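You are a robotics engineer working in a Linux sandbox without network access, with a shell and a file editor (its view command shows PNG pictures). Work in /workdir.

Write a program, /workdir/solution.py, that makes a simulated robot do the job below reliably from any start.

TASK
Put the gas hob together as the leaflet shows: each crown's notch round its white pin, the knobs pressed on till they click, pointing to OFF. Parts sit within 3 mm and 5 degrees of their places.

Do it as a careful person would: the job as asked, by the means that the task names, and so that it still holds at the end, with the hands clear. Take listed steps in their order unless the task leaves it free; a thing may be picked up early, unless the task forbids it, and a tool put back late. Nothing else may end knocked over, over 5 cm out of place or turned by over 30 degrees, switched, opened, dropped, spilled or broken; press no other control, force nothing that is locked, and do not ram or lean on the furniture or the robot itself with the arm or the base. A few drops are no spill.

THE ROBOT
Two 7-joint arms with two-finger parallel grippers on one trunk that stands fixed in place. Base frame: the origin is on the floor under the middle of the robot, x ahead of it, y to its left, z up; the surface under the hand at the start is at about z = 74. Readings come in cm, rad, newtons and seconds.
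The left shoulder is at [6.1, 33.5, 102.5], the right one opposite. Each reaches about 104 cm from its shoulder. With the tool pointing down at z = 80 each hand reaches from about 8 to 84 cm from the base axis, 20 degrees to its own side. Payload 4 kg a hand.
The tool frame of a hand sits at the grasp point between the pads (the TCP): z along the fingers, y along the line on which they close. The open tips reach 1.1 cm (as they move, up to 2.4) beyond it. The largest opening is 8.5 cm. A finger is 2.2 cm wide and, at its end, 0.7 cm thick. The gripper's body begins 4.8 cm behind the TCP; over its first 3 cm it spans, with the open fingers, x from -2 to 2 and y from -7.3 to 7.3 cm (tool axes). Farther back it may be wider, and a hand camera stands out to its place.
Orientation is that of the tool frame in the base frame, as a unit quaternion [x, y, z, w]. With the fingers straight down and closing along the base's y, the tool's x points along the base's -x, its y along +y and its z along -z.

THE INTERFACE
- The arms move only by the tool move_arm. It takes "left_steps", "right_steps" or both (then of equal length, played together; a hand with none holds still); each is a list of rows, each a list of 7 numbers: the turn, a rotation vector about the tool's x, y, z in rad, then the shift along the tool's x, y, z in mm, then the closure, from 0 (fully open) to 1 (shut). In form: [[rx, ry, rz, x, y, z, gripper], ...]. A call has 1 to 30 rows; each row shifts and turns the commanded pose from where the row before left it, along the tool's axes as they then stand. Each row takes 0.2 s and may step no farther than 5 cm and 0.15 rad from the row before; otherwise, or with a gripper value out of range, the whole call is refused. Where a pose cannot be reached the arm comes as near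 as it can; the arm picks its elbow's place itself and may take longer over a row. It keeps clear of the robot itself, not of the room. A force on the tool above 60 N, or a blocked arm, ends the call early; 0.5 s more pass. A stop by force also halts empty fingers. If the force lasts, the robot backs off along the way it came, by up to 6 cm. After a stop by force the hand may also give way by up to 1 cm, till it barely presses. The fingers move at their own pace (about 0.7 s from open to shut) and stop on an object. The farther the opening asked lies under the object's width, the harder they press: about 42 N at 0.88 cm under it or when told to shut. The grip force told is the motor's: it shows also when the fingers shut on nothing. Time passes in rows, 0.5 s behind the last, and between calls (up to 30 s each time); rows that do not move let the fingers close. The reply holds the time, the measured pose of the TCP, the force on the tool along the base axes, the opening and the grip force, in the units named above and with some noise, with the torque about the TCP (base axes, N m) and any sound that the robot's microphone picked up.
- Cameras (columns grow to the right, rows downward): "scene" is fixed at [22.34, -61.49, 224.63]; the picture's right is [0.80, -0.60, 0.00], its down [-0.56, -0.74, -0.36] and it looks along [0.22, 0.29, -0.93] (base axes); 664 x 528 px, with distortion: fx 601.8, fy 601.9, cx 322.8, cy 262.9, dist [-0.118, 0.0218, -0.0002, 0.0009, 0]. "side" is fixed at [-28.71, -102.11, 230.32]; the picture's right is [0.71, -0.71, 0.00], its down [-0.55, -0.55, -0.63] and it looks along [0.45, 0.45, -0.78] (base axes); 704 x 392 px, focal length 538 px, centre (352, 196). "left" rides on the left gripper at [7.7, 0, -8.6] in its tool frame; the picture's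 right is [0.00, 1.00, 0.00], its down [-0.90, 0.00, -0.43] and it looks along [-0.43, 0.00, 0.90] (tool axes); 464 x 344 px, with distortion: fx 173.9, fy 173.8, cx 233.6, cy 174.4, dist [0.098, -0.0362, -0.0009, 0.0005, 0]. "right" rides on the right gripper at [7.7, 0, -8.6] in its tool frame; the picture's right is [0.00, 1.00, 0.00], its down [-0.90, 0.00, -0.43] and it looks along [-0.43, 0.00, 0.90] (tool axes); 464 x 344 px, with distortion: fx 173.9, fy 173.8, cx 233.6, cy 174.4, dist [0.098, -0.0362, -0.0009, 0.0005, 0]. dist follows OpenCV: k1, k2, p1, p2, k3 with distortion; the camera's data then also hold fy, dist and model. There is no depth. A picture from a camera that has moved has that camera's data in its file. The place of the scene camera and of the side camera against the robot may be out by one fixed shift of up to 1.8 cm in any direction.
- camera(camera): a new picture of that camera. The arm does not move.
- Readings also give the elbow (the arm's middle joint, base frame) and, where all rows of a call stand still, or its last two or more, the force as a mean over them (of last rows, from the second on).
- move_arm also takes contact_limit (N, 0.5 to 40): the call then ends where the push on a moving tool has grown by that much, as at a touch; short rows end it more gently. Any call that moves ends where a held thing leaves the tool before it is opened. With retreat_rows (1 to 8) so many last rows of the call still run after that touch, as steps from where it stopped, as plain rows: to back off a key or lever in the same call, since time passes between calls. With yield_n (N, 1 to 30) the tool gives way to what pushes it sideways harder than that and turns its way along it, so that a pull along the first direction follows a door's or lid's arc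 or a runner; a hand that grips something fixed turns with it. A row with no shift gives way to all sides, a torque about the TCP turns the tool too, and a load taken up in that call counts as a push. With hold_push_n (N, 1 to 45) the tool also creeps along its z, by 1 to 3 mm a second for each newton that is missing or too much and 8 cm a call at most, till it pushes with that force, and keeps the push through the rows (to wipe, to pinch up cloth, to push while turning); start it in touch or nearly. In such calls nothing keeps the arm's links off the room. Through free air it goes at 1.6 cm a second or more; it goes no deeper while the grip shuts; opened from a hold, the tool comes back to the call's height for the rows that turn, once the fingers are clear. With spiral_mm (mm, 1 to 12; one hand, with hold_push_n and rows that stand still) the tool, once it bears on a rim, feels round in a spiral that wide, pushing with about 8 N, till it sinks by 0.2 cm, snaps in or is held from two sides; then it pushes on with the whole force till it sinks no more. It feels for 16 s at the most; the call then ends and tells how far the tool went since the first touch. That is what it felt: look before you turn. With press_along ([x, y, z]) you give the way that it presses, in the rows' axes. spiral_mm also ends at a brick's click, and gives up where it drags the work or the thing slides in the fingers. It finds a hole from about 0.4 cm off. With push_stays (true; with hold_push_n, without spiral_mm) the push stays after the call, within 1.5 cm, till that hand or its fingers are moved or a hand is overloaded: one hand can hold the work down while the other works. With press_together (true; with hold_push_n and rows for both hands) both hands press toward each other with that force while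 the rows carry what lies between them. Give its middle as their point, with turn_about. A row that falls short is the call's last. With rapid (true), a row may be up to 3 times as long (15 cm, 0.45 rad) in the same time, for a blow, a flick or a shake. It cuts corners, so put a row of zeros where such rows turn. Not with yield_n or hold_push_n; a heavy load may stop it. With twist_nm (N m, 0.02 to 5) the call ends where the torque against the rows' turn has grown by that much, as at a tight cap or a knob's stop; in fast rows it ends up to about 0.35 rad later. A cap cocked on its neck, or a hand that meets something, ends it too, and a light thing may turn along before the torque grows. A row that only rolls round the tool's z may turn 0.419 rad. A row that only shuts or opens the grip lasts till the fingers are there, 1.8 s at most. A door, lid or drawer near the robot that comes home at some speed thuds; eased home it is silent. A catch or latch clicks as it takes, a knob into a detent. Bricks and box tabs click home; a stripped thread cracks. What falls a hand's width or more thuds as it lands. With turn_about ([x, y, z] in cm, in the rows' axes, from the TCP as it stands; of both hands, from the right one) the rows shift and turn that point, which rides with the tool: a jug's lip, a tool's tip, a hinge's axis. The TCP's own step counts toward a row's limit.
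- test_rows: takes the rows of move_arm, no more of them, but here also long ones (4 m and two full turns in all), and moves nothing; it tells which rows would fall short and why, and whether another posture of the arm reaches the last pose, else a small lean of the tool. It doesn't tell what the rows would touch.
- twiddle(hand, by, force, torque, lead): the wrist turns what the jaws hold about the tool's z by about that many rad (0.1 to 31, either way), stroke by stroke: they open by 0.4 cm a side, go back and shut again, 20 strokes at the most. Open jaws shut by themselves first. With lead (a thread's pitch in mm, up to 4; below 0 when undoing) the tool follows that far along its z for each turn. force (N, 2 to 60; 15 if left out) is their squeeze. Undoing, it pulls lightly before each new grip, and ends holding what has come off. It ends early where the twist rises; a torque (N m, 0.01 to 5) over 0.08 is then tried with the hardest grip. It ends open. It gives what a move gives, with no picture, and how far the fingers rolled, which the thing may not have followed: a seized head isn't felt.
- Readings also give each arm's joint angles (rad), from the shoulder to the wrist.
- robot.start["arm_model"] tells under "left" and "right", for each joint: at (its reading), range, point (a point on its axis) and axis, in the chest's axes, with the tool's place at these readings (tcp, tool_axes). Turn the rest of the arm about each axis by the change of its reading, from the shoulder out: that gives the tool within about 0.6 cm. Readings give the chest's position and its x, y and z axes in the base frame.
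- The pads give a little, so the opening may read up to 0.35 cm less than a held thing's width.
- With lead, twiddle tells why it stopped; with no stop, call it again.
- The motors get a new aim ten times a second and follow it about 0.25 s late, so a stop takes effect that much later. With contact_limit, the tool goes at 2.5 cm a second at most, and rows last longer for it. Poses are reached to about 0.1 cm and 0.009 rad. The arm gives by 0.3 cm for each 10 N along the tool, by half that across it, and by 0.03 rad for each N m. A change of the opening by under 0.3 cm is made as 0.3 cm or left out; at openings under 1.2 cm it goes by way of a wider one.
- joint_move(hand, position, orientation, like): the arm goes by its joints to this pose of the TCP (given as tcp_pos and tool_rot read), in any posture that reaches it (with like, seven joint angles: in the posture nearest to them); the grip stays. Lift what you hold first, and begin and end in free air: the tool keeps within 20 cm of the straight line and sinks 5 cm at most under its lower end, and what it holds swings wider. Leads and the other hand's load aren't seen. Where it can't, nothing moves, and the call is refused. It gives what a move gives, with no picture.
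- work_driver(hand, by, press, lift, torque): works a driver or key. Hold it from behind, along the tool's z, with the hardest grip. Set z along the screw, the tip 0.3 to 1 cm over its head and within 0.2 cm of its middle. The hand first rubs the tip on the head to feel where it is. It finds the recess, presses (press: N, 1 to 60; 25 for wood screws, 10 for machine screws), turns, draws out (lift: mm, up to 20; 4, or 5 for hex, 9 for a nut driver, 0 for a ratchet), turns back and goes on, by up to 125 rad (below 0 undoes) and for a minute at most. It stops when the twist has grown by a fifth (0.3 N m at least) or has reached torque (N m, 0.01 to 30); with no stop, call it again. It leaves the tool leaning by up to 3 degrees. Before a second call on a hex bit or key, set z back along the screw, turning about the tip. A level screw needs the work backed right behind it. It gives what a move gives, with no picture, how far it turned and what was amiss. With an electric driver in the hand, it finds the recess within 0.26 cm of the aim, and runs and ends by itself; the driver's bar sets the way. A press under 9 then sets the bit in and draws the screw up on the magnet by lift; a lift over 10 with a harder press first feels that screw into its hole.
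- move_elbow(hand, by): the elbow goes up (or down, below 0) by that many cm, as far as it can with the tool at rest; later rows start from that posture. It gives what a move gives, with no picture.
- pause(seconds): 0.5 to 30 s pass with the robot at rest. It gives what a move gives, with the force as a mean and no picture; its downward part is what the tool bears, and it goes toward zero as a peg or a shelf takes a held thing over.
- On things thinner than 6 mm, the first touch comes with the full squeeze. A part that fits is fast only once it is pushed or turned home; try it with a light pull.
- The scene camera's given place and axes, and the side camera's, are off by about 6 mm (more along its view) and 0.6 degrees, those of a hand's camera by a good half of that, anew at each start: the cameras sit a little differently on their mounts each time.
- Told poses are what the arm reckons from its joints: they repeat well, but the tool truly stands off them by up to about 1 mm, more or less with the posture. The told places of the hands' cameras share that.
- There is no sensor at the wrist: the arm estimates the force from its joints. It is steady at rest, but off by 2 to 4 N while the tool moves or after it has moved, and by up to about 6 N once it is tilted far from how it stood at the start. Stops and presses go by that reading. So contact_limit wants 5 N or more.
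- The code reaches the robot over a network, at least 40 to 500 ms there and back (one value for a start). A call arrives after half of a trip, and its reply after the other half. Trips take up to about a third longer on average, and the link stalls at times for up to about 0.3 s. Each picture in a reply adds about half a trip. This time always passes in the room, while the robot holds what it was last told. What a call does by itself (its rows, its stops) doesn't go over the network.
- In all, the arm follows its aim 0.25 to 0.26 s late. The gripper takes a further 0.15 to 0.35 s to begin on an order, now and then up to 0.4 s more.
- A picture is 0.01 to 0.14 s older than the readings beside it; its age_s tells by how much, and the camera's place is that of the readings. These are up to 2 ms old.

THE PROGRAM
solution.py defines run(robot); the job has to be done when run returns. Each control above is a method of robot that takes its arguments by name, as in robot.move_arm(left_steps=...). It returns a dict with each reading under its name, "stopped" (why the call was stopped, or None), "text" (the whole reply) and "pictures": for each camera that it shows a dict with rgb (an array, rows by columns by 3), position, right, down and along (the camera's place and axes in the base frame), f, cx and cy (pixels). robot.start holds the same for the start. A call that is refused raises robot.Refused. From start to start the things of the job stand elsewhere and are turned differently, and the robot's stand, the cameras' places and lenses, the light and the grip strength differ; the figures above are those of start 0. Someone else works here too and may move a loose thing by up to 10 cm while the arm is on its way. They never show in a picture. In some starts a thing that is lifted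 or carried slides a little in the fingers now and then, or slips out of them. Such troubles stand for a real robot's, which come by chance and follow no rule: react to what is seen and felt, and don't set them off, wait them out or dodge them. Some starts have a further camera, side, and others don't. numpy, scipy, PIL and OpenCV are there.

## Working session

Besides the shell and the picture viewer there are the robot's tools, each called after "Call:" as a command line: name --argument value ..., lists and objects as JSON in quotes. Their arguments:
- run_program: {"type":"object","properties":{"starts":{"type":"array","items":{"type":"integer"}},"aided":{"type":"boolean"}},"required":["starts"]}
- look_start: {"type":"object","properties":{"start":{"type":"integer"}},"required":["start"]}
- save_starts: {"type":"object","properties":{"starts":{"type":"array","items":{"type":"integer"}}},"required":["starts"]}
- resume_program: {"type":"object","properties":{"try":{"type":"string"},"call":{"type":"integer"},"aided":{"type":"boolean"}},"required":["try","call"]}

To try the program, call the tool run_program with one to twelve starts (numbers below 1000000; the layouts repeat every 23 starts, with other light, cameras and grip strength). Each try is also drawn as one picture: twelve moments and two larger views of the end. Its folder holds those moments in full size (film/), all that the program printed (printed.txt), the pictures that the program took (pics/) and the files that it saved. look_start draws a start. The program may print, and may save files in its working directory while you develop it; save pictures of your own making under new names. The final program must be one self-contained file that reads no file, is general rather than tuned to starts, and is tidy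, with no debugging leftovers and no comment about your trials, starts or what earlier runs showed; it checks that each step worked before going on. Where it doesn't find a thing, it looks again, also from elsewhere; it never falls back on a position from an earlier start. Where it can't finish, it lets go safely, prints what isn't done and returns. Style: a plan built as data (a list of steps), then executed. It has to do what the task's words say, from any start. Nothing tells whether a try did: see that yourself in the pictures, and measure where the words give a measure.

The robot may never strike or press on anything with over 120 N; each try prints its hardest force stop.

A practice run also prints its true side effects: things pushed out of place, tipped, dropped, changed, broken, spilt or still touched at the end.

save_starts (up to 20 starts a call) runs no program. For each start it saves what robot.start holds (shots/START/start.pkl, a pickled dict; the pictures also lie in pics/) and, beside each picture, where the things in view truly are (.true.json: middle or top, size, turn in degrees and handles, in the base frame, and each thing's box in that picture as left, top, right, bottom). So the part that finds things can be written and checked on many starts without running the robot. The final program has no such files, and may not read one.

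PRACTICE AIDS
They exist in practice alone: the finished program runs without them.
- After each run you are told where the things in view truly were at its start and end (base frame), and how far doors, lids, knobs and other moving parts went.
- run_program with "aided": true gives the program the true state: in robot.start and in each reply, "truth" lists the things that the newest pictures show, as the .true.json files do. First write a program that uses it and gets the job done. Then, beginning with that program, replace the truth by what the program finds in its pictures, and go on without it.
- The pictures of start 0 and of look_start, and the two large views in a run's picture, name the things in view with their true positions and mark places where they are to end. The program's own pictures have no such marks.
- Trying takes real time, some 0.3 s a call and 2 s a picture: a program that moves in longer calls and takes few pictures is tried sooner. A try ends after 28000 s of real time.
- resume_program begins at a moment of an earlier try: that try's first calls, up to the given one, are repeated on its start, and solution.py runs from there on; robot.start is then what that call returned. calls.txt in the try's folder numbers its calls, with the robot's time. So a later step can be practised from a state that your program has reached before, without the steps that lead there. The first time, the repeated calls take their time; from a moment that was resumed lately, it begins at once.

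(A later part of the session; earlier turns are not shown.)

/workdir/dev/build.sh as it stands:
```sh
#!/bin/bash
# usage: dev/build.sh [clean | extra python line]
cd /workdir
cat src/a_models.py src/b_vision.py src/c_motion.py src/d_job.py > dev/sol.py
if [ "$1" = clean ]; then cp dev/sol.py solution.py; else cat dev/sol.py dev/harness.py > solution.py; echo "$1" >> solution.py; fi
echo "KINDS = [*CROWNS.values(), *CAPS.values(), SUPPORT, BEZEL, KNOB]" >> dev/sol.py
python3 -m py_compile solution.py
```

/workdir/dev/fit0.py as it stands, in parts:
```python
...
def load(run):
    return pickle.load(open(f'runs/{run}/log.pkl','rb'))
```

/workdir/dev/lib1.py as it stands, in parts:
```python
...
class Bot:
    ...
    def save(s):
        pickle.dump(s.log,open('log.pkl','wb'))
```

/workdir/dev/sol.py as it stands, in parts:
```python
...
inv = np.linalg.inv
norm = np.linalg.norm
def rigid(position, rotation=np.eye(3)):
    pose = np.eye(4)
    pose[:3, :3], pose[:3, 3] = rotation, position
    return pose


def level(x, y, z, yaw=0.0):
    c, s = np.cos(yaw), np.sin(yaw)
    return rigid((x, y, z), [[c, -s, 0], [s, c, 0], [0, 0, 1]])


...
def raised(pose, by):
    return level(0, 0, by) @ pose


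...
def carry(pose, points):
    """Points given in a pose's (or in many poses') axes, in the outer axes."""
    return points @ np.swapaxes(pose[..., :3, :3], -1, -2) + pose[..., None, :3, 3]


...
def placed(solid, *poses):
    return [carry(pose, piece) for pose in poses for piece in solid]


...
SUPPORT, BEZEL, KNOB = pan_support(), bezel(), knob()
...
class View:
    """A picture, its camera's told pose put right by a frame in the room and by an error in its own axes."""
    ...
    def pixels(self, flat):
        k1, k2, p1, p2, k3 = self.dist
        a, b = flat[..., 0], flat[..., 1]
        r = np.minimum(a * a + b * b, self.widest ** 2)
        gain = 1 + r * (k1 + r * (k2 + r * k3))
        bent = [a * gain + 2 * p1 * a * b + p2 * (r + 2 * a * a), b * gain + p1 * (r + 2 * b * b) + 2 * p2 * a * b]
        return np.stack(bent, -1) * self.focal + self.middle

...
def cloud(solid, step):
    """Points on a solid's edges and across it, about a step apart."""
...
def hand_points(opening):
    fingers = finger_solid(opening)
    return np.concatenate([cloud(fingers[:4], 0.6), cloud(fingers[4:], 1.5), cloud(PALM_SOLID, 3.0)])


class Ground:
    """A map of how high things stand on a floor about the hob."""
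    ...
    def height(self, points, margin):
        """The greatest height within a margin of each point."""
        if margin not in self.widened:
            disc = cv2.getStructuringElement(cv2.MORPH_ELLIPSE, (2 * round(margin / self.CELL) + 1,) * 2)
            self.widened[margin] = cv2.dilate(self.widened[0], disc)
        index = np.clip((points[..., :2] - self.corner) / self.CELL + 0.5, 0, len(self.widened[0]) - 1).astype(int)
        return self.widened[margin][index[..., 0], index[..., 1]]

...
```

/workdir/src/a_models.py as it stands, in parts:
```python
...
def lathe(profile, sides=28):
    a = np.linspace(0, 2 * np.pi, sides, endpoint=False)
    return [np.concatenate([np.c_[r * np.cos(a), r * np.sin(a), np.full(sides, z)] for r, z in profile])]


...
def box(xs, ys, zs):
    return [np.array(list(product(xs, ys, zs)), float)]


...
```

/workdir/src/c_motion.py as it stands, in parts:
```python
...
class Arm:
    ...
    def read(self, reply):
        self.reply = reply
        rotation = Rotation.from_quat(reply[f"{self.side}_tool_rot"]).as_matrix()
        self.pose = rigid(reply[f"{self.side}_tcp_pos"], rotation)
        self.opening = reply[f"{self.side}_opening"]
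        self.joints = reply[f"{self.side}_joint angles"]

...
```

View /workdir/runs/022_start1004/film.png

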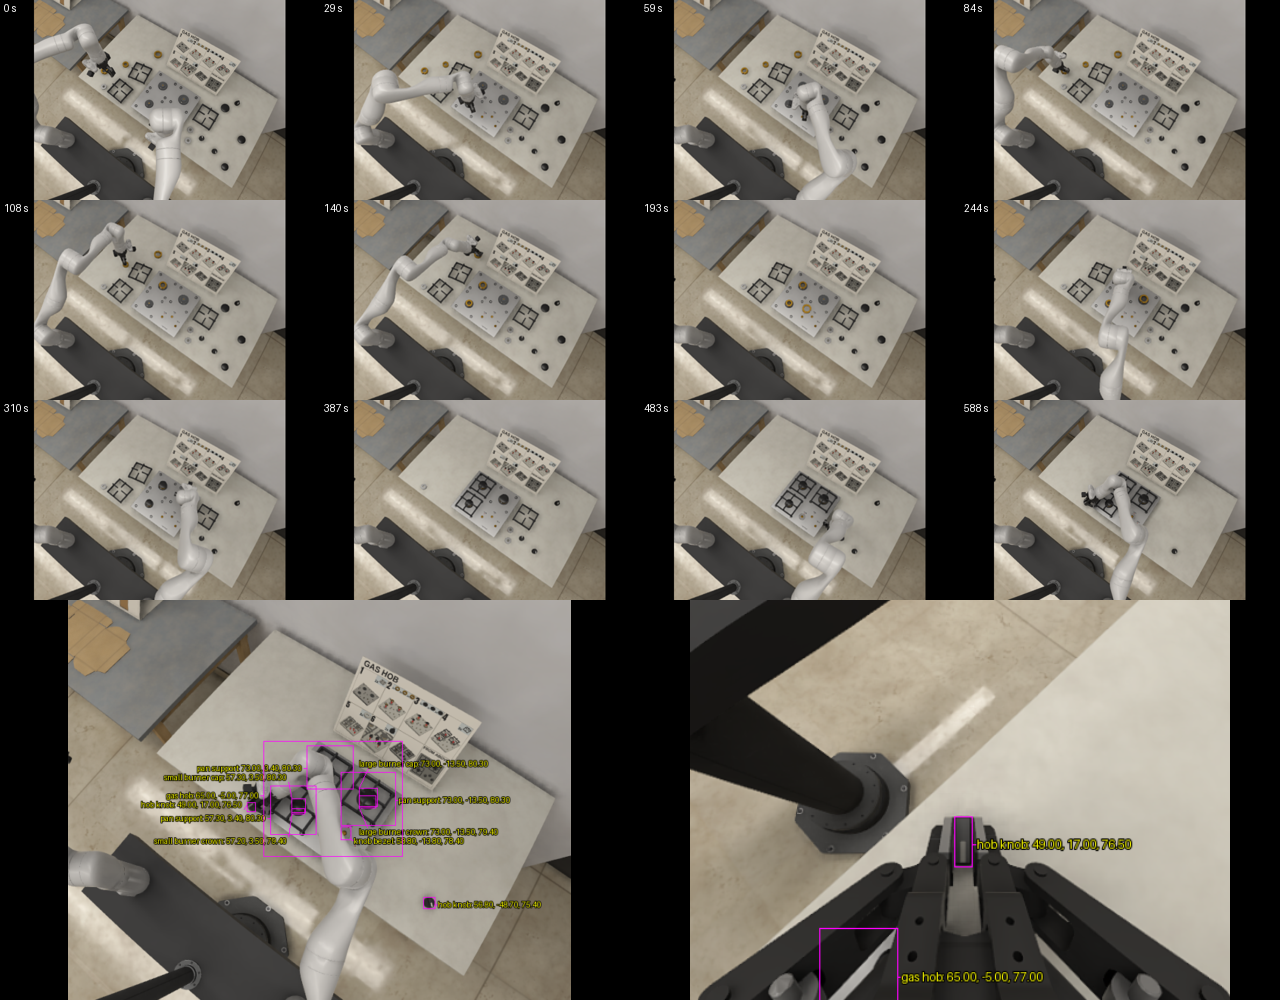

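```bash
cd /workdir && sed -n 768,778p solution.py && grep -n "def cloud" -A16 solution.py && grep -n "def lathe" -A12 solution.py && grep -n "^SUPPORT" -B22 -A8 solution.py && grep -n "def best_transfer" -B42 -A26 solution.py && grep -n "def choose" -A26 solution.py && grep -n "def ground" -A22 solution.py && grep -n "def free_spots" -A22 solution.py
```

```text
        between = (piece[:, None] * shares + piece * (1 - shares)).reshape(-1, 3)
        points += [piece, between[np.unique((between / step).round(), axis=0, return_index=True)[1]]]
    return np.concatenate(points)


@cache
def hand_points(opening):
    fingers = finger_solid(opening)
    return np.concatenate([cloud(fingers[:4], 0.6), cloud(fingers[4:], 1.5), cloud(PALM_SOLID, 3.0)])


763:def cloud(solid, step):
764-    """Points on a solid's edges and across it, about a step apart."""
765-    points = []
766-    for piece in solid:
767-        shares = np.linspace(0, 1, int(norm(np.ptp(piece, axis=0)) / step) + 2)[:, None, None, None]
768-        between = (piece[:, None] * shares + piece * (1 - shares)).reshape(-1, 3)
769-        points += [piece, between[np.unique((between / step).round(), axis=0, return_index=True)[1]]]
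770-    return np.concatenate(points)
771-
772-
773-@cache
774-def hand_points(opening):
775-    fingers = finger_solid(opening)
776-    return np.concatenate([cloud(fingers[:4], 0.6), cloud(fingers[4:], 1.5), cloud(PALM_SOLID, 3.0)])
777-
778-
779-class Ground:
84:def lathe(profile, sides=28):
85-    a = np.linspace(0, 2 * np.pi, sides, endpoint=False)
86-    return [np.concatenate([np.c_[r * np.cos(a), r * np.sin(a), np.full(sides, z)] for r, z in profile])]
87-
88-
89-def ring(inner, outer, bottom, top, sides=24, span=(0, 2 * np.pi)):
90-    a = np.linspace(*span, sides + 1)
91-    return [np.array([(r * np.cos(b), r * np.sin(b), z)
92-                      for b, r, z in product(a[i:i + 2], (inner, outer), (bottom, top))]) for i in range(sides)]
93-
94-
95-def box(xs, ys, zs):
96-    return [np.array(list(product(xs, ys, zs)), float)]
153-
154-
155-def knob():
156-    solid = lathe([(1.71, 0), (1.6, 1.54)]) + box((-1.5, 1.5), (-0.55, 0.55), (1.54, 2.87))
157-    bulk = lathe([(1.71, 0), (1.6, 1.54), (1.1, 2.87)])
158-    mark = box((0.08, 1.36), (-0.18, 0.18), (2.87, 2.88))
159-    model = [Layer("dark", solid), Layer("light", mark, 1)]
160-    return Kind("knob", "knob", 1.7, 2.9, 2 * np.pi, solid, [Layer("dark", bulk)], model, 1.25, 1.0, 3)
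161-
162-
163-# The hob's own axes: origin in the middle of its plate, x from the spindles towards OFF.
164-TABLE_HEIGHT = 74.0
165-PLATE_HEIGHT = 4.0
166-PLATE = (16.5, 17.5)
167-FOOT = 6.2
168-PORTS = 22
169-BURNERS = {"medium": (8.0, 8.5, 2.65), "small": (-7.8, 8.5, 2.3), "large": (8.0, -8.5, 3.0)}
170-SPINDLES = {"left": (-10.0, -3.6), "middle": (-6.2, -8.8), "right": (-10.0, -14.0)}
171-WORKTOP = ((-23.0, 48.0), (-66.0, 66.0))
172-
173-CROWNS = {size: crown(size, burner[2]) for size, burner in BURNERS.items()}
174-CAPS = {size: cap(size, burner[2]) for size, burner in BURNERS.items()}
175:SUPPORT, BEZEL, KNOB = pan_support(), bezel(), knob()
176-
177-
178-def hob_models():
179-    """The bare hob's model and its solid."""
180-    at_spindles = [level(x, y, 0) for x, y in SPINDLES.values()]
181-    sockets, bases, bosses = [], [], []
182-    for x, y, radius in BURNERS.values():
183-        corners = [level(x + dx, y + dy, 0) for dx, dy in product((-FOOT, FOOT), repeat=2)]
1060-        return holds_at((0, 0, 0.4), [0], *across) + from_below((0, 0, 0.2), [0], *across)
1061-    if kind is BEZEL:
1062-        return holds_at((0, 0, 0.2), [0], *across) + from_below((0, 0, 0.2), [0], *across)
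1063-    if kind is SUPPORT:
1064-        return holds_at((3, 0, 3.5), [0, np.pi], 0.64, 1.4) + from_below((3, 0, 0.2), [0, np.pi], 0.64, 1.4)
1065-    return (holds_at((0, 0, 1.68), [0, np.pi], 1.2, 1.4)
1066-            + holds_at((0, 0, 0.25), ALL_ROUND[::2], *across, False, (0, 10, 20, 30, 45, 60, -15, -30))
1067-            + from_below((0, 0, 1.6), ALL_ROUND[::2], *across))
1068-
1069-
1070-def tools_at(kind, pose):
1071-    """The tool's poses at a part in this pose: for each of its holds, a row of those that are alike."""
1072-    turns = np.array([level(0, 0, 0, yaw) for yaw in np.arange(0, 2 * np.pi - 0.01, kind.period or np.pi / 12)])
1073-    return pose @ turns @ np.array([hold.tool for hold in holds_of(kind)])[:, None]
1074-
1075-
1076-def best_tools(arm, kind, pose, ground):
1077-    """For each hold of a kind: what it costs an arm at a part in this pose, and the best tool pose for it."""
1078-    holds, tools = holds_of(kind), tools_at(kind, pose)
1079-    costs = np.where(tools[..., 2, 2] < -0.35, arm.strain(tools) + arm.strain(raised(tools, 8)), np.inf)
1080-    for hold, tool, cost in zip(holds, tools, costs):
1081-        usable = np.isfinite(cost)
1082-        points = np.concatenate([hand_points(hold.width), hand_points(hold.width + hold.slack)])
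1083-        cost[usable] += ground.crowding(carry(tool[usable], points))
1084-    return costs.min(1), tools[np.arange(len(holds)), costs.argmin(1)]
1085-
1086-
1087-@dataclass
1088-class Transfer:
1089-    """How a part is to be taken from where it lies to its seat (final) or to a spot on the way."""
1090-    cost: float
1091-    arm: Arm
1092-    hold: Hold
1093-    pick: np.ndarray  # the tool's poses
1094-    put: np.ndarray
1095-    final: bool
1096-
1097-    @property
1098-    def goal(self):
1099-        return self.put @ inv(self.hold.tool)
1100-
1101-
1102:def best_transfer(kind, picks, puts, final, failed):
1103-    """The cheapest way for one of the arms, given best_tools for each arm at both ends, and the holds that failed."""
1104-    holds, transfers = holds_of(kind), []
1105-    for arm in picks:
1106-        own = [hold.cost + failed[arm, hold] if hold.final or not final else np.inf for hold in holds]
1107-        costs = picks[arm][0] + puts[arm][0] + own
1108-        best = np.argmin(costs)
1109-        transfers.append(Transfer(costs[best], arm, holds[best], picks[arm][1][best], puts[arm][1][best], final))
1110-    return min(transfers, key=lambda transfer: transfer.cost)
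1111-
1112-
1113-# ----------------------------------------------------------------------------------------- plan
1114-
1115-
1116-@dataclass(frozen=True)
1117-class Step:
1118-    """A part of some kind that has to go into a seat."""
1119-    kind: Kind
1120-    place: str
1121-    seat: tuple  # x, y, z and yaw in the hob's axes
1122-    push: float = 0.0  # the force with which it is pressed home till it clicks
1123-
1124-    def __str__(self):
1125-        return f"{self.kind.name} on the {self.place}"
1126-
1127-    def miss(self, hob, pose):
1128-        """How far a pose is off the seat, as a share of what can be let pass."""
1457:    def choose(self, part, step=None):
1458-        """The next transfer of a part: to a step's seat if that goes well, else to a free spot from which it does."""
1459-        kind, ground = part.kind, self.worktop.ground(without=part)
1460-
1461-        def at(pose):
1462-            return {arm: best_tools(arm, kind, pose, ground) for arm in self.arms}
1463-
1464-        picks, puts = at(part.pose), step and at(self.worktop.seat(step))
1465-        best, least = None, np.inf
1466-        if step and self.worktop.lies_flat(part):
1467-            best = best_transfer(kind, picks, puts, True, self.failed)
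1468-            least = best.cost - 2.0
1469-        if least > 1.0:
1470-            spots = [spot for spot in self.worktop.free_spots(kind, ground)
1471-                     if step or self.worktop.on_table(*spot[:2]) and apart(rigid(spot), part.pose) > 14]
1472-            for spot, yaw in product(spots[:7], np.arange(0, kind.period or 0.1, np.pi / 4)):
1473-                there = at(level(*spot, yaw))
1474-                first = best_transfer(kind, picks, there, False, self.failed)
1475-                cost = first.cost + (best_transfer(kind, there, puts, True, self.failed).cost if step else 0.0)
1476-                if cost < least:
1477-                    best, least = first, cost
1478-        if best is None and tilt_of(part.pose) > np.pi / 2:
1479-            best = best_transfer(kind, picks, picks, False, self.failed)
1480-        if best is None or not np.isfinite(best.cost):
1481-            raise Hemmed(f"the {kind.name} can't be gripped where it lies")
1482-        return best
1483-
1175:    def ground(self, without=None, least=0.0):
1176-        solid = placed(HOB_SOLID, self.hob) + placed(LEAFLET_SOLID, self.leaflet)
1177-        solid += [piece for part in self.parts() if part.share and part is not without for piece in part.solid()]
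1178-        return Ground(self.hob, solid, self.table() + least)
1179-
1180-    def skyline(self):
1181-        """The ground, with room for whatever may lie on it unseen."""
1182-        lost = any(not part.share for part in self.loose)
1183-        return self.ground(least=SUPPORT.height + (PLATE_HEIGHT + 2.0 if lost else 0.0))
1184-
1185-    def local(self, x, y):
1186-        return (inv(self.hob) @ (x, y, 0, 1))[:2]
1187-
1188-    def on_hob(self, x, y, margin=0.0):
1189-        return np.all(np.abs(self.local(x, y)) < np.array(PLATE) + margin)
1190-
1191-    def on_table(self, x, y, margin=0.0):
1192-        inside = all(low + margin < value < high - margin for value, (low, high) in zip(self.local(x, y), WORKTOP))
1193-        return inside and not self.on_hob(x, y, margin)
1194-
1195-    def on_plate(self, x, y):
1196-        """Whether a place on the hob is off the burners and the spindles."""
1197-        taken = [*BURNERS.values(), *[(*spindle, 0.8) for spindle in SPINDLES.values()]]
1204:    def free_spots(self, kind, ground):
1205-        """Places well apart, the nearest first, with room for a part and fingers, where the part shows well."""
1206-        room = 1.42 * kind.radius + 0.6 if kind is SUPPORT else kind.radius + 1.8
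1207-        grid = self.grid(np.arange(-16, 14, 1.0), np.arange(-55, 56, 1.0))
1208-        spots = []
1209-        for spot in sorted(grid[ground.gap(grid[:, None], room) > -0.05], key=lambda at: np.hypot(at[0], 0.7 * at[1])):
1210-            plain = self.on_table(*spot[:2], room) or self.on_hob(*spot[:2], -room) and kind is not BEZEL
1211-            if plain and all(norm(spot - other) > 9 for other in [*spots, *self.blocked]):
1212-                spots.append(spot)
1213-        return spots
1214-
1215-    def unseat(self, step):
1216-        """Counts a step's part as loose again, and gives it."""
1217-        self.seated.remove(step)
1218-        self.loose.append(Part(step.kind, self.seat(step)))
1219-        return self.loose[-1]
1220-
1221-    def lose(self, part):
1222-        """Takes note that a part has fallen from where it was."""
1223-        x, y = part.pose[:2, 3]
1224-        self.loose.append(Part(part.kind, level(x, y, self.floor(x, y)), 0.0))
1225-        self.fallen.add(part.kind)
1226-
```

```bash
cd /workdir && cat > dev/t_touch.py <<'E'
import sys; sys.path.insert(0,'dev')
from sol import *
np.set_printoptions(precision=2, suppress=True, linewidth=200)
tool = rigid((49.58,16.36,79.14), Rotation.from_quat([0.358,0.869,0.129,-0.318]).as_matrix())
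pose = level(57.3,3.4,78.0,0)
solid = placed(SUPPORT.solid,pose)
pts = np.concatenate([cloud([p],0.15) for p in solid])
print("support z range", pts[:,2].min(), pts[:,2].max(), "xy", pts[:,:2].min(0), pts[:,:2].max(0))
loc = carry(inv(tool), pts)
# support points nearest the tool axis, by depth
for z0 in range(-16,0):
    m=(loc[:,2]>=z0)&(loc[:,2]<z0+1)
    if m.any():
        q=loc[m]; r=norm(q[:,:2],axis=1); i=r.argmin(); print(z0, q[i], r[i].round(2), pts[m][i])
g = Ground(level(65,-5,78.0), solid, 74.0)
hp = carry(tool, hand_points(1.2))
for mg in (0,0.2,0.4,0.8,1.4): 
    d=hp[:,2]-g.height(hp,mg); i=d.argmin(); print(mg, d[i].round(2), hand_points(1.2)[i])
hp = carry(raised(tool,-1.1), hand_points(1.2))
for mg in (0,0.2,0.4,0.8,1.4): 
    d=hp[:,2]-g.height(hp,mg); i=d.argmin(); print("goal",mg, d[i].round(2), hand_points(1.2)[i])
E
python3 dev/t_touch.py
```

```text
support z range 78.0 82.6 xy [50.72 -3.18] [63.88  9.98]
-16 [-12.45   0.52 -15.02] 12.47 [63.6   3.23 82.6 ]
-15 [-11.25  -0.86 -14.  ] 11.28 [61.51  3.36 82.6 ]
-14 [-10.14  -1.8  -13.06] 10.29 [59.81  3.72 82.6 ]
-13 [ -9.67  -2.4  -12.66] 9.97 [58.96  3.72 82.6 ]
-12 [ -7.7   -1.87 -11.  ] 7.92 [57.5   5.91 82.6 ]
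-11 [ -6.56  -0.54 -10.05] 6.59 [57.38  7.9  82.6 ]
-10 [-5.34  0.51 -9.03] 5.36 [56.98  9.76 82.6 ]
-9 [-5.24  0.64 -8.94] 5.28 [56.98  9.95 82.6 ]
-8 [-6.07  0.64 -7.95] 6.11 [56.98  9.95 81.31]
-7 [-5.25 -1.14 -6.07] 5.37 [54.42  9.98 80.4 ]
-6 [-4.05 -2.7  -5.05] 4.87 [52.2   9.98 80.4 ]
-5 [-3.81 -3.01 -4.84] 4.85 [51.76  9.98 80.4 ]
-4 [-3.83 -3.54 -3.98] 5.22 [50.99  9.98 79.73]
-3 [-4.63 -3.73 -2.98] 5.95 [50.84  9.86 78.45]
0 1.6 [-3.64 -2.1  -6.8 ]
0.2 1.6 [-3.64 -2.1  -6.8 ]
0.4 1.6 [-3.64 -2.1  -6.8 ]
0.8 1.6 [-3.64 -2.1  -6.8 ]
1.4 1.23 [-4.2  0.  -6.8]
goal 0 0.5 [-3.64 -2.1  -6.8 ]
goal 0.2 0.5 [-3.64 -2.1  -6.8 ]
goal 0.4 0.5 [-3.64 -2.1  -6.8 ]
goal 0.8 0.5 [-3.64 -2.1  -6.8 ]
goal 1.4 0.13 [-4.2  0.  -6.8]
```

```bash
cd /workdir && cat > dev/exp_palm.py <<'E'
import numpy as np
from scipy.spatial.transform import Rotation as R
def run(robot):
    r = robot.start
    Rm = R.from_quat(r["right_tool_rot"]).as_matrix()
    home = np.array(r["right_tcp_pos"])
    def go(p, n, **k):
        nonlocal r
        d = Rm.T @ (np.array(p) - np.array(r["right_tcp_pos"])) * 10 / n
        r = robot.move_arm(right_steps=[[0,0,0,*d,1.0]] * n, **k)
    side = Rm[:,1]; back = np.array([-Rm[0,2], -Rm[1,2], 0]); back /= np.linalg.norm(back)
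    for s, b in [(0,0),(-2,0),(2,0),(4,0),(0,-1),(0,1),(0,2)]:
        go(np.array(r["right_tcp_pos"]) + (0,0,3), 3)
        p = home + s*side + b*back
        go([p[0],p[1],home[2]+3], 3)
        go([p[0],p[1],home[2]-0.8], 22, contact_limit=6)
        print(s, b, r["right_tcp_pos"], r["right_tool_rot"], r["right_wrist_force"], r["right_moment"], bool(r["stopped"]))
    go(np.array(r["right_tcp_pos"]) + (0,0,16), 8)
    r = robot.joint_move(hand="right", position=[50,-2,94], orientation=[0,1,0,0])
    print(r["right_tcp_pos"], r["right_tool_rot"])
    z = np.array([0.43,-0.9,0]); z/=np.linalg.norm(z); y=np.array([0,0,-1.0]); x=np.cross(y,z)
    for yy in (np.array([0,0,1.0]),):
        x=np.cross(yy,z)
        r = robot.joint_move(hand="left", position=[46.8,11,104], orientation=R.from_matrix(np.c_[x,yy,z]).as_quat().tolist())
        print(r["left_tcp_pos"], r["left_tool_rot"], r["right_tcp_pos"], r["right_tool_rot"])
        robot.camera(camera="left")
E
cp dev/exp_palm.py solution.py
```

```text
(no output)
```

Call:
resume_program --try "021_start1004" --call 258

```text
start 1004: the program ran to its end; ended at 652 s after 25 calls; force stops 0; side effects: hb knob2 is still touched; picture: runs/023_start1004/film.png
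truly, at the start (base frame, cm): small burner crown middle [72.2, 36.6, 74.8], turned -146.0 degrees; small burner cap middle [52.2, -59.3, 74.7], turned 53.0 degrees; pan support middle [53.7, 26.3, 76.3], turned 87.0 degrees; medium burner crown middle [58.9, 46.0, 74.8], turned -64.0 degrees; medium burner cap middle [73.6, -60.0, 74.7], turned -26.0 degrees; pan support middle [72.8, 23.3, 76.3], turned -80.0 degrees; large burner crown middle [93.2, 22.1, 74.8], turned 91.0 degrees; large burner cap middle [86.0, -40.1, 74.7], turned -113.0 degrees; pan support middle [72.6, -32.1, 76.3], turned -89.0 degrees; knob bezel middle [52.7, -31.0, 74.4], turned -23.0 degrees; knob bezel middle [59.5, -28.4, 74.4], turned 15.0 degrees; knob bezel middle [49.2, 38.2, 74.4], turned 52.0 degrees; hob knob middle [59.0, -37.5, 75.4], turned -49.0 degrees; hob knob middle [56.8, -48.7, 75.4], turned 135.0 degrees; hob knob middle [94.2, -45.5, 75.4], turned 98.0 degrees; gas hob middle [65.0, -5.0, 77.0], turned -90.0 degrees
truly, at the end (base frame, cm): small burner crown middle [57.2, 3.5, 79.4], turned -91.0 degrees; small burner cap middle [57.3, 3.5, 80.3], turned 111.0 degrees; pan support middle [73.0, 3.4, 80.3], turned 90.0 degrees; medium burner crown middle [73.0, 3.5, 79.4], turned -90.0 degrees; medium burner cap middle [73.0, 3.5, 80.3], turned 19.0 degrees; pan support middle [57.4, 3.4, 80.3], turned -90.0 degrees; large burner crown middle [73.0, -13.5, 79.4], turned -91.0 degrees; large burner cap middle [73.0, -13.5, 80.3], turned -98.0 degrees; pan support middle [73.0, -13.5, 80.3], turned -90.0 degrees; knob bezel middle [55.0, -19.1, 78.4], turned -7.0 degrees; knob bezel middle [58.8, -13.8, 78.4], turned 44.0 degrees; knob bezel middle [55.0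, -8.6, 78.4], turned 1.0 degrees; hob knob middle [55.0, -8.6, 80.4], turned -90.0 degrees; hob knob middle [56.8, -48.7, 75.4], turned 135.0 degrees; hob knob middle [51.3, -1.9, 91.2], turned -90.0 degrees; gas hob middle [65.0, -5.0, 77.0], turned -90.0 degrees
0 0 [49.54, 16.33, 79.09] [0.36, 0.868, 0.13, -0.317] [1.0, 2.9, 2.9] [-0.38, 0.26, 0.24] True
-2 0 [48.06, 14.96, 78.49] [0.36, 0.867, 0.131, -0.318] [2.5, 0.2, 4.9] [-0.17, 0.57, 0.25] False
2 0 [50.9, 17.87, 78.91] [0.361, 0.867, 0.132, -0.316] [2.2, 1.3, 2.5] [-0.16, 0.39, 0.06] True
4 0 [52.48, 19.23, 78.48] [0.359, 0.867, 0.132, -0.318] [2.1, 2.1, 2.2] [-0.19, 0.32, 0.31] False
0 -1 [48.84, 17.01, 78.49] [0.36, 0.867, 0.131, -0.318] [2.5, 0.4, 2.9] [-0.09, 0.4, 0.25] False
0 1 [50.43, 15.66, 79.54] [0.361, 0.868, 0.132, -0.315] [1.3, 0.5, 4.8] [-0.28, 0.24, 0.06] True
0 2 [51.08, 14.87, 79.57] [0.36, 0.868, 0.132, -0.316] [3.5, 1.2, 3.4] [-0.31, 0.57, 0.29] True
[50.03, -2.01, 94.08] [0.002, 1.0, 0.0, 0.0]
[46.74, 10.96, 104.02] [0.689, 0.154, 0.157, 0.69] [50.02, -1.98, 94.05] [0.002, 1.0, 0.0, -0.001]
```

```bash
cd /workdir && cp dev/final_candidate1.py solution.py && md5sum solution.py && ls runs/023_start1004/pics
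```

```text
c535cfa73201be581c50477134f62a77  solution.py
331_left.json
331_left.png
```

```bash
cd /workdir && cat > dev/t_palm.py <<'E'
import sys, json; sys.path.insert(0,'dev')
from sol import *
from PIL import Image, ImageDraw
np.set_printoptions(precision=2, suppress=True, linewidth=200)
pic=json.load(open('runs/023_start1004/pics/331_left.json')); im=Image.open('runs/023_start1004/pics/331_left.png').convert('RGB'); pic['rgb']=np.array(im)
v=View(pic)
tool=rigid((50.02,-1.98,94.05), Rotation.from_quat([0.002,1,0,-0.001]).as_matrix())
def px(p):
    c=carry(inv(v.pose),carry(tool,np.array(p,float))); return v.pixels(c[...,:2]/c[...,2:])
S=3; big=im.resize((464*S,344*S),Image.LANCZOS); d=ImageDraw.Draw(big)
for x in range(-8,13,2):
    for z in range(-26,3,2):
        u=(px([[x,0,z]])[0]+0.5)*S; d.ellipse([u[0]-1.5,u[1]-1.5,u[0]+1.5,u[1]+1.5],fill=(255,0,0))
        if x==-8: d.text((u[0]+4,u[1]),str(z),fill=(0,0,255))
        if z==2: d.text((u[0]+4,u[1]),str(x),fill=(0,0,255))
big.save('/tmp/palm.png')
pts = np.concatenate([cloud([p],0.15) for p in placed(SUPPORT.solid,level(57.3,3.4,78.0,0))])
for p,t in [([49.54,16.33,79.09],1),([48.06,14.96,78.49],0),([50.9,17.87,78.91],1),([52.48,19.23,78.48],0),([48.84,17.01,78.49],0),([50.43,15.66,79.54],1),([51.08,14.87,79.57],1)]:
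    T=rigid(p,Rotation.from_quat([0.36,0.868,0.131,-0.317]).as_matrix()); loc=carry(inv(T),pts)
    top=loc[pts[:,2]>82.5]; i=norm(top[:,:2],axis=1).argmin()
    low=loc[(pts[:,2]<80.5)&(loc[:,2]<-6)]; j=norm(low[:,:2],axis=1).argmin()
    print(t, 'top',top[i], norm(top[i,:2]).round(2), 'frame', low[j], norm(low[j,:2]).round(2))
E
python3 dev/t_palm.py
```

```text
1 top [-5.21  0.75 -8.98] 5.27 frame [-5.15 -1.14 -6.05] 5.27
0 top [-4.88  2.77 -9.49] 5.61 frame [-4.17 -0.16 -6.01] 4.17
1 top [-5.2 -1.3 -9.2] 5.36 frame [-4.89 -3.51 -6.07] 6.02
0 top [-4.8  -3.38 -9.43] 5.87 frame [-5.54 -4.23 -7.17] 6.97
0 top [ -5.57   0.77 -10.07] 5.62 frame [-4.23 -2.8  -6.06] 5.07
1 top [-4.66  0.6  -7.93] 4.7 frame [-5.79  0.27 -6.  ] 5.8
1 top [-3.9   0.7  -7.25] 3.96 frame [-5.85  0.17 -6.01] 5.85
```

View /tmp/palm.png

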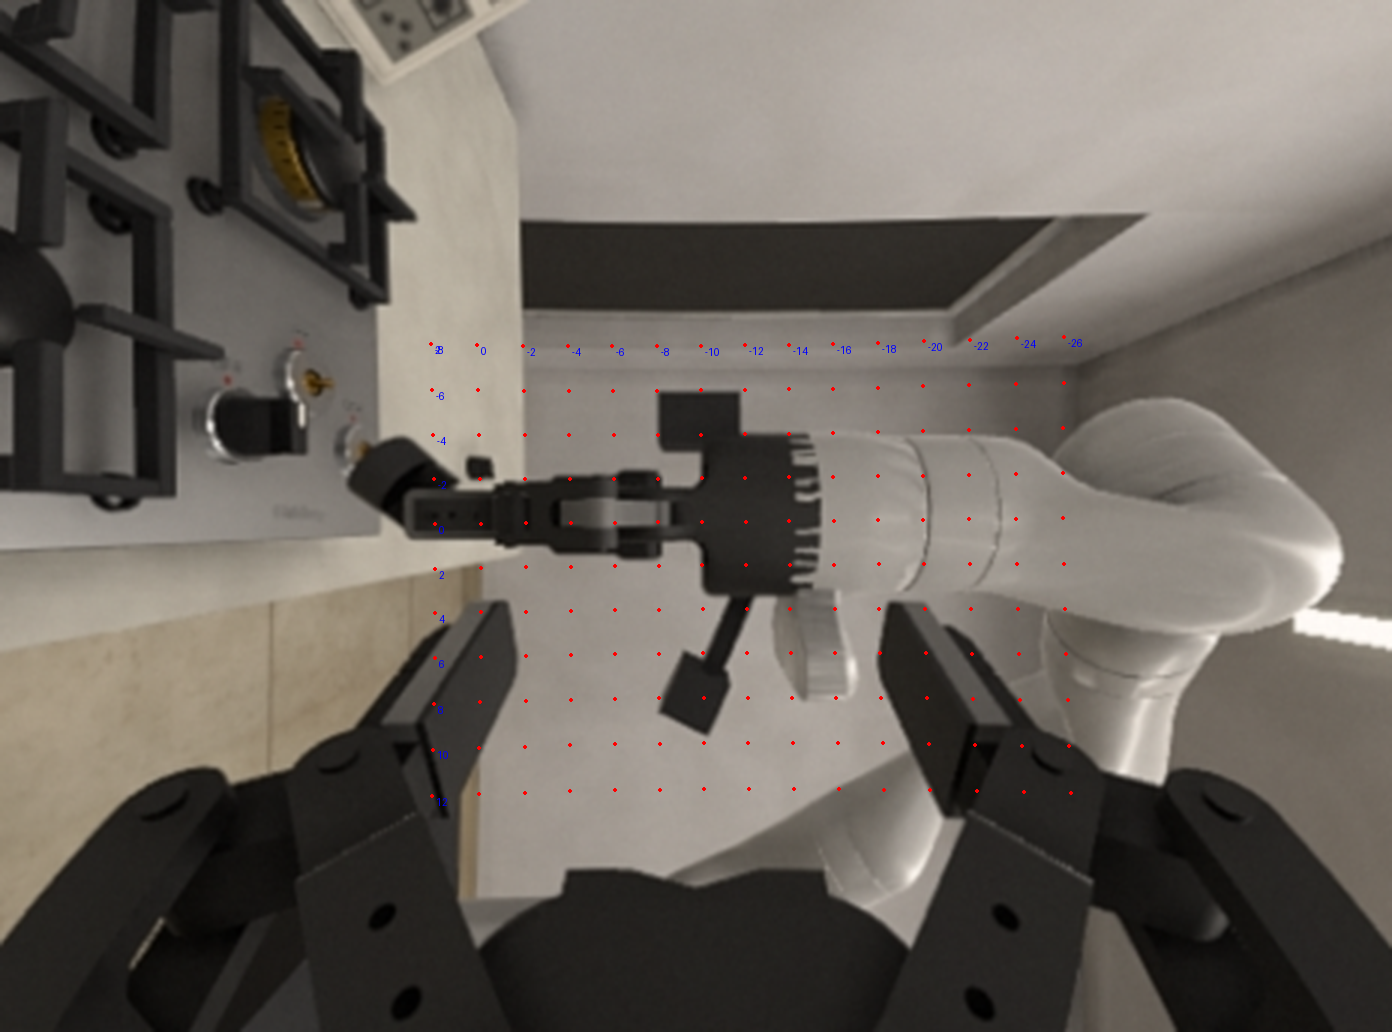

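```bash
cd /workdir && sed -n 1034,1068p solution.py && grep -n "PALM_SOLID" -A2 src/*.py && sed -n 946,975p solution.py && cat dev/fallen_cases.py | head -60 && sed -n 1,200p dev/exp_drop.py | head -70 && sed -n 80,140p dev/harness.py
```

```text
def holds_at(point, yaws, width, slack, final=True, leans=(0, 10, 20, 30, 40, 50, -10, -20)):
    """Holds whose pads reach down to a point, at each of some yaws and leans."""
    holds = []
    for yaw, lean in product(yaws, np.radians(leans)):
        tips = level(*point, yaw) @ tool_pose((PAD * np.sin(lean), 0, PAD * abs(np.sin(lean))), 0, lean)
        cost = 4 * lean ** 2 + 0.5 * abs(lean) + (0.0 if final else 0.3)
        holds.append(Hold(tips @ level(0, 0, -tip_reach(width)), lean, width, slack, cost, final))
    return holds


@cache
def holds_of(kind):
    """All the ways to hold a kind of part."""
    def from_below(point, *shape):
        """Holds for when the part lies upside down, the point being given as it then lies."""
        holds = holds_at(point, *shape, False, (0, 10, 20, 30, 40, 50))
        return [replace(hold, tool=over(kind.height / 2) @ hold.tool) for hold in holds]

    across = (2 * kind.radius, 1.2)
    if kind.family == "crown":  # to seat it, the pads have to be clear of the notch and of the pin
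        clear, near = np.radians([-45, -15, 15, 45, 135, 165, 195, 225]), np.radians([-105, -75, 75, 105])
        return (holds_at((0, 0, 0.3), clear, *across) + holds_at((0, 0, 0.3), near, *across, final=False)
                + from_below((0, 0, 0.3), [*clear, *near], *across))
    if kind.family == "cap":
        return holds_at((0, 0, 0.4), [0], *across) + from_below((0, 0, 0.2), [0], *across)
    if kind is BEZEL:
        return holds_at((0, 0, 0.2), [0], *across) + from_below((0, 0, 0.2), [0], *across)
    if kind is SUPPORT:
        return holds_at((3, 0, 3.5), [0, np.pi], 0.64, 1.4) + from_below((3, 0, 0.2), [0, np.pi], 0.64, 1.4)
    return (holds_at((0, 0, 1.68), [0, np.pi], 1.2, 1.4)
            + holds_at((0, 0, 0.25), ALL_ROUND[::2], *across, False, (0, 10, 20, 30, 45, 60, -15, -30))
            + from_below((0, 0, 1.6), ALL_ROUND[::2], *across))

src/a_models.py:227:PALM_SOLID = (lathe([(4.2, -6.8), (4.2, -14)], 12) + lathe([(5.0, -14), (5.0, -24)], 12)
src/a_models.py-228-              + box((4, 10.8), (-2.8, 2.8), (-7.2, -13)) + box((4, 11.5), (-5, 5), (-16, -22)))
--
src/c_motion.py:39:    return np.concatenate([cloud(fingers[:4], 0.6), cloud(fingers[4:], 1.5), cloud(PALM_SOLID, 3.0)])
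src/c_motion.py-40-
src/c_motion.py-41-
--
src/c_motion.py:106:        return placed(finger_solid(np.clip(self.opening, 0, OPEN)) + PALM_SOLID, self.pose)
src/c_motion.py-107-
src/c_motion.py-108-    def look(self):
    def follow(self, stations, pace):
        """Goes through free air by stations given as figures, and checks that the hand has come to the last."""
        calls = [[]]
        for start, goal in zip([self.here(), *stations], stations):
            if np.abs(goal - start).max() > 1e-4:
                for rows in self.leg(start, goal, pace):
                    if len(calls[-1]) + len(rows) > 28:
                        calls.append([])
                    calls[-1] += rows
        calls[-1] += [self.STILL]
        for rows in calls:
            if self.send(rows):
                raise Trouble(f"the {self.side} hand was stopped on its way")
            if "out of reach" in self.reply["text"]:
                raise Trouble(f"the {self.side} hand can't go that way")
        miss = np.abs(self.here() - stations[-1])
        if miss[2] > 1.5 or miss[:2].max() > 2.5 or miss[3:].max() > 0.1:
            raise Trouble(f"the {self.side} hand fell short")

    def move(self, goal, pace=2.0):
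        """A short straight move through free air."""
        self.follow([self.figures(goal, self.here()[3] - self.azimuth(self.pose))], pace)

    def travel(self, goal, ground, hub):
        """Rises, crosses no higher than the ground and the elbow demand, and comes straight down to the goal."""
        points = np.concatenate([hand_points(round(min(self.opening, OPEN))), hand_points(0)])
        if self.held:
            points = np.concatenate([points, cloud(self.held.solid(), 1.5)])
        else:
            self.settle()
from rec import *
def cases(runs):
    for run,st in runs:
        r=Run(run,st);t=r.trace.split('\n')
        for i,l in enumerate(t):
            m=re.match(r'> take_in_fallen \[.*?\] (.*?) \[(.*?)\] (.*)',l)
            if m:
                ns=[int(x) for x in re.findall(r'#(\d+) camera (?:left|right)','\n'.join(t[:i]))[-3:]]
                c=np.array(list(map(float,m.group(2).split())))
                lk=re.match(r'<.*?\[(.*?)\] yaw (\S+)',m.group(3))
                likely=lk and Part(K[m.group(1)],level(*map(float,lk.group(1).split()),np.radians(float(lk.group(2)))))
                yield r,f'{run}_{st}_{ns[0]}',ns,K[m.group(1)],c,likely,t[i+1]
if __name__=='__main__':
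    from mont import mont
    ims=[];L=[]
    for r,name,ns,k,c,likely,res in cases([(14,18),(14,19)]):
        if k.family in('cap','crown') and likely:
            V=[r.view(n) for n in ns];P=measure(V,k,likely.pose,FREE,rough=False)
            mk=[np.round((port_marks if k.family=='crown' else spigot_mark)(v,P),3).tolist() for v in V]
            print(name,k.name,P.pose[:3,3],round(P.share,2),mk,res[17:75])
            if 'tilt 1.6' in res or '164.6' in res:
                ims+=[draw(v,[],P.middle(),half=45,k=3) for v in V];L+=ns
    mont(ims,3,labels=L)
_rng = None
_send = Arm.send
_dropped = Counter()
def send(self, rows, **options):
    global _rng
    if _rng is None: _rng = np.random.default_rng(int(abs(self.robot.start["left_tcp_pos"][0] * 1000)) + _SEED)
    if self.held and not options and len(rows) > 9 and _dropped[self.held.kind.name] < 1 and _rng.random() < _PDROP and abs(self.pose[2, 2]) > 0.6:
        _dropped[self.held.kind.name] += 1
        k = int(_rng.integers(3, len(rows) - 2))
        _send(self, rows[:k])
        if self.pose[2, 3] < 90 and self.pose[2, 2] < -0.7:
            axis = _rng.normal(size=2); axis *= _rng.uniform(0, 0.12 if self.held.kind is not SUPPORT else 0.04) / norm(axis)
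            up = _rng.uniform(0, 4) * self.pose[2, :3]
            _send(self, [[*axis, 0, *up]] * 5)
        part = self.release(); c = self.closure; self.closure = max(0, 1 - (self.hold.width + 1.5) / OPEN)
        _send(self, [self.STILL]); self.closure = c
        _p("=== dropped", _fmt(part))
        raise Slipped(part)
    return _send(self, rows, **options)
Arm.send = send
    r = _lower(self, goal, limit)
    _p(f"  lower {self.held.kind.name if self.held else 'empty'} touch {r} miss {(self.pose - goal)[:3,3].round(2)}")
    return r
Arm.lower = lower
_fit_held = fit_held
def fit_held(view, tool, part):
    r = _fit_held(view, tool, part)
    _p(f"  fit_held {part.kind.name} shift {(r.middle() - part.middle()).round(2)} tilt {np.degrees(tilt_of(inv(part.pose) @ r.pose)):.1f} turn {np.degrees(yaw_of(inv(part.pose) @ r.pose)):.1f} s {r.share:.2f}")
    return r
_run = run
def run(robot):
    rec = _Rec(robot)
    try: _run(rec)
    except BaseException:
        _tb.print_exc(); _tb.print_exc(file=_LOG)
    finally:
        _pickle.dump((rec.start, rec.calls), open("rec.pkl", "wb")); _pickle.dump(_NOTES, open("notes.pkl", "wb")); _LOG.flush()
```

```bash
cd /workdir && cat dev/exp_flip.py | head -60; echo ------; cat dev/t_plan.py | head -70; echo ------; cat dev/judge.py | head -70; echo -----; cat dev/ends.py | head -30; ls runs | tr '\n' ' '
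```

```text
_holds_at = holds_at
_EXP = [True]
def holds_at(point, yaws, width, slack, final=True, leans=(0, 10, 20, 30, 40, 50, -10, -20)):
    return _holds_at(point, yaws, width, slack, final, (*leans, -20) if len(leans) == 6 and _EXP else leans)
def _looks(job, part, tag):
    views = []
    for slant in (0, 0.9, 0.9):
        views.append(job.look_at(part, slant, views)); _NOTES.append((tag, len(job.robot.calls), part.kind.name, part.pose.copy()))
def _flip(job, kind):
    part = job.locate(kind)
    if kind is BEZEL: _looks(job, part, "upright")
    ground = job.worktop.ground(without=part)
    picks = {arm: best_tools(arm, kind, part.pose, ground) for arm in job.arms}
    tr = best_transfer(kind, picks, picks, False, job.failed)
    job.pick(part, tr); job.hand_over(tr.arm)
    part = job.worktop.loose[-1]
    _looks(job, part, "upturned")
    return part
_work = Job.work
_spots = Worktop.free_spots
def work(job):
    Worktop.free_spots = lambda self, kind, ground: [s for s in _spots(self, kind, ground) if not self.on_hob(*s[:2])] or _spots(self, kind, ground)
    flipped = []
    for kind in _KINDS:
        for _ in range(3):
            try: flipped.append(_flip(job, kind)); break
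            except Trouble as t: job.recover(t)
    Worktop.free_spots = _spots
    _EXP.clear(); holds_of.cache_clear()
    for part in flipped:
        job.worktop.loose = [p for p in job.worktop.loose if p.kind is not part.kind or apart(p.pose, part.pose) > 3]
        job.worktop.lose(Part(part.kind, level(2, -2, 0) @ part.pose))
    _p("=== normal work")
    _work(job)
Job.work = work
------
from sol import *
import pickle,json,time,sys
NM={'knob bezel':'bezel','hob knob':'knob'}
K={k.name:k for k in KINDS}
class R: pass
def world(s):
    r=R();r.start=pickle.load(open(f'shots/{s}/start.pkl','rb'));J=Job(r);j=J.worktop=Worktop(None,None)
    T={}
    for c in ['scene','side','left','right']:
        try: t=json.load(open(f'shots/{s}/pics/000_{c}.true.json'))['things']
        except: continue
        for x in t: T[(x['name'],tuple(x['centre']))]=x
    for x in T.values():
        if x['name']=='gas hob': j.hob=level(*x['centre'][:2],78);continue
        k=K[NM.get(x['name'],x['name'].replace(' burner',''))]
        j.loose.append(Part(k,level(*x['centre'][:2],74,np.radians(x['yaw']+{'crown':-90,'knob':90}.get(k.family,0)))))
    j.leaflet=j.hob@level(25,0,-4)
    v=View(r.start['pictures']['scene']);h=find_hob(v,(65,-5),50,np.arange(-np.pi,np.pi,np.pi/36))
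    if h is not None:
        v.pose=j.hob@inv(h)@v.pose;j.leaflet=find_leaflet(v,j.hob)
    return J
if __name__=='__main__':
  for s in map(int,sys.argv[1:]) if len(sys.argv)>1 else range(23):
    J=world(s);j=J.worktop;out=[];t0=time.time()
    for step in PLAN:
        o=''
        for _ in range(3):
            p=max((p for p in j.loose if p.kind is step.kind),key=lambda p:p.pose[1,3])
            try:
                J.vantage(p.pose[:3,3]+(0,0,p.kind.height),16,0,())
                t=J.choose(p,step)
            except Trouble as e: o+='FAIL '+str(e);break
            j.loose.remove(p)
            o+=f"{t.arm.side[0].upper()}{np.degrees(np.arcsin(t.pick[2,0])):.0f}({t.cost:.1f})"
            if t.final: j.seated.add(step);break
            o+='>'+('P' if t.goal[2,3]>77 else 'T')+'>';j.loose.append(Part(p.kind,t.goal))
        out.append(o)
    print(s,j.hob[:2,3],' '.join(out),round(time.time()-t0))
------
"""Judges 'truly, at the end' lines pasted on stdin or found in a run folder."""
-----
"""Judges runs from their traces: last truth seen for each inspected part, and troubles."""
import sys,glob,re
for d in sorted(sum([glob.glob(f'/workdir/runs/{int(a):03d}_*') for a in sys.argv[1:]],[]),key=lambda d:(d.split('_')[0],int(d.split('start')[1]))):
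    t=open(d+'/trace.txt').read()
    print(d.split('/')[-1],'done',t.count('\ndone '),'slips',t.count('left the tool')//1,'|',open(d+'/printed.txt').read().replace('\n',' / ')[:600])
003_start3 004_start0 005_start0 006_start0 007_start0 008_start0 008_start10 009_start0 009_start1 009_start2 009_start3 010_start3 010_start4 010_start5 010_start6 011_start11 011_start12 011_start13 011_start14 011_start15 011_start16 011_start17 011_start4 011_start6 011_start7 011_start8 011_start9 012_start0 012_start11 012_start4 012_start9 013_start1 014_start18 014_start19 014_start20 014_start21 015_start10 015_start2 015_start22 015_start8 016_start2 016_start22 017_start13 017_start3 017_start5 018_start13 018_start3 019_start6 019_start7 019_start9 020_start22 020_start9 021_start1000 021_start1001 021_start1002 021_start1003 021_start1004 021_start1005 021_start1006 021_start1007 021_start1008 021_start1009 021_start1010 021_start1011 022_start1004 023_start1004 
```

```bash
cd /workdir && (time python3 dev/t_plan.py > /tmp/plan_old.txt) 2>&1 | grep real
python3 - <<'E'
import re
p='src/a_models.py'; s=open(p).read()
old=s[s.index("PALM_SOLID = ("):]
old=old[:old.index("\n\n")] if "\n\n" in old else old.rstrip("\n")
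new='''# The connector on the gripper's back, the gripper's body, the wrist, and the two cameras.
PALM_SOLID = (box((-5.7, -3), (-2.4, 2.4), (-7.7, -12))
              + lathe([(4.2, -6.8), (4.2, -14)], 12) + lathe([(5.0, -14), (5.0, -24)], 12)
              + box((4, 10.8), (-2.8, 2.8), (-7.2, -13)) + box((4, 11.5), (-5, 5), (-13, -22)))'''
open(p,'w').write(s.replace(old,new))
p='src/c_motion.py'; s=open(p).read()
old="    return np.concatenate([cloud(fingers[:4], 0.6), cloud(fingers[4:], 1.5), cloud(PALM_SOLID, 3.0)])\n"
new=("    pieces = ((fingers[:4], 0.6), (fingers[4:], 1.5), (PALM_SOLID[:1], 0.8), (PALM_SOLID[1:], 3.0))\n"
     "    return np.concatenate([cloud(solid, step) for solid, step in pieces])\n")
assert old in s; open(p,'w').write(s.replace(old,new))
E
dev/build.sh clean && diff dev/final_candidate1.py solution.py; python3 dev/t_touch.py | tail -10
(time python3 dev/t_plan.py > /tmp/plan_new.txt) 2>&1 | grep real
python3 - <<'E'
a=open('/tmp/plan_old.txt').read().split('\n'); b=open('/tmp/plan_new.txt').read().split('\n')
for x,y in zip(a,b):
    X=x.split(']')[-1].split()[:-1]; Y=y.split(']')[-1].split()[:-1]
    d=[(i,p,q) for i,(p,q) in enumerate(zip(X,Y)) if p!=q]
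    if x: print(x.split()[0], d, 'FAIL' in y)
E
```

```text
real	2m27.389s
227,228c227,230
< PALM_SOLID = (lathe([(4.2, -6.8), (4.2, -14)], 12) + lathe([(5.0, -14), (5.0, -24)], 12)
<               + box((4, 10.8), (-2.8, 2.8), (-7.2, -13)) + box((4, 11.5), (-5, 5), (-16, -22)))
---
> # The connector on the gripper's back, the gripper's body, the wrist, and the two cameras.
> PALM_SOLID = (box((-5.7, -3), (-2.4, 2.4), (-7.7, -12))
>               + lathe([(4.2, -6.8), (4.2, -14)], 12) + lathe([(5.0, -14), (5.0, -24)], 12)
>               + box((4, 10.8), (-2.8, 2.8), (-7.2, -13)) + box((4, 11.5), (-5, 5), (-13, -22)))
776c778,779
<     return np.concatenate([cloud(fingers[:4], 0.6), cloud(fingers[4:], 1.5), cloud(PALM_SOLID, 3.0)])
---
>     pieces = ((fingers[:4], 0.6), (fingers[4:], 1.5), (PALM_SOLID[:1], 0.8), (PALM_SOLID[1:], 3.0))
>     return np.concatenate([cloud(solid, step) for solid, step in pieces])
0 -0.15 [-5.7   0.8  -9.13]
0.2 -0.15 [-5.7   0.8  -9.13]
0.4 -1.25 [-5.7  0.8 -7.7]
0.8 -1.25 [-5.7  0.8 -7.7]
1.4 -1.25 [-5.7   1.87 -7.7 ]
goal 0 -1.25 [-5.7   0.8  -9.13]
goal 0.2 -1.25 [-5.7   0.8  -9.13]
goal 0.4 -2.35 [-5.7  0.8 -7.7]
goal 0.8 -2.35 [-5.7  0.8 -7.7]
goal 1.4 -2.35 [-5.7   1.87 -7.7 ]
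real	2m23.999s
0 [(10, 'R20(1.4)', 'R20(1.5)')] False
1 [] False
2 [] False
3 [] False
4 [] False
5 [] False
6 [] False
7 [] False
8 [] False
9 [] False
10 [] False
11 [] False
12 [] False
13 [] False
14 [] False
15 [(13, 'R40(3.0)>T>R-0(0.3)', 'R40(2.9)>T>R-0(0.4)')] False
16 [] False
17 [] False
18 [] False
19 [] False
20 [] False
21 [] False
22 [] False
```

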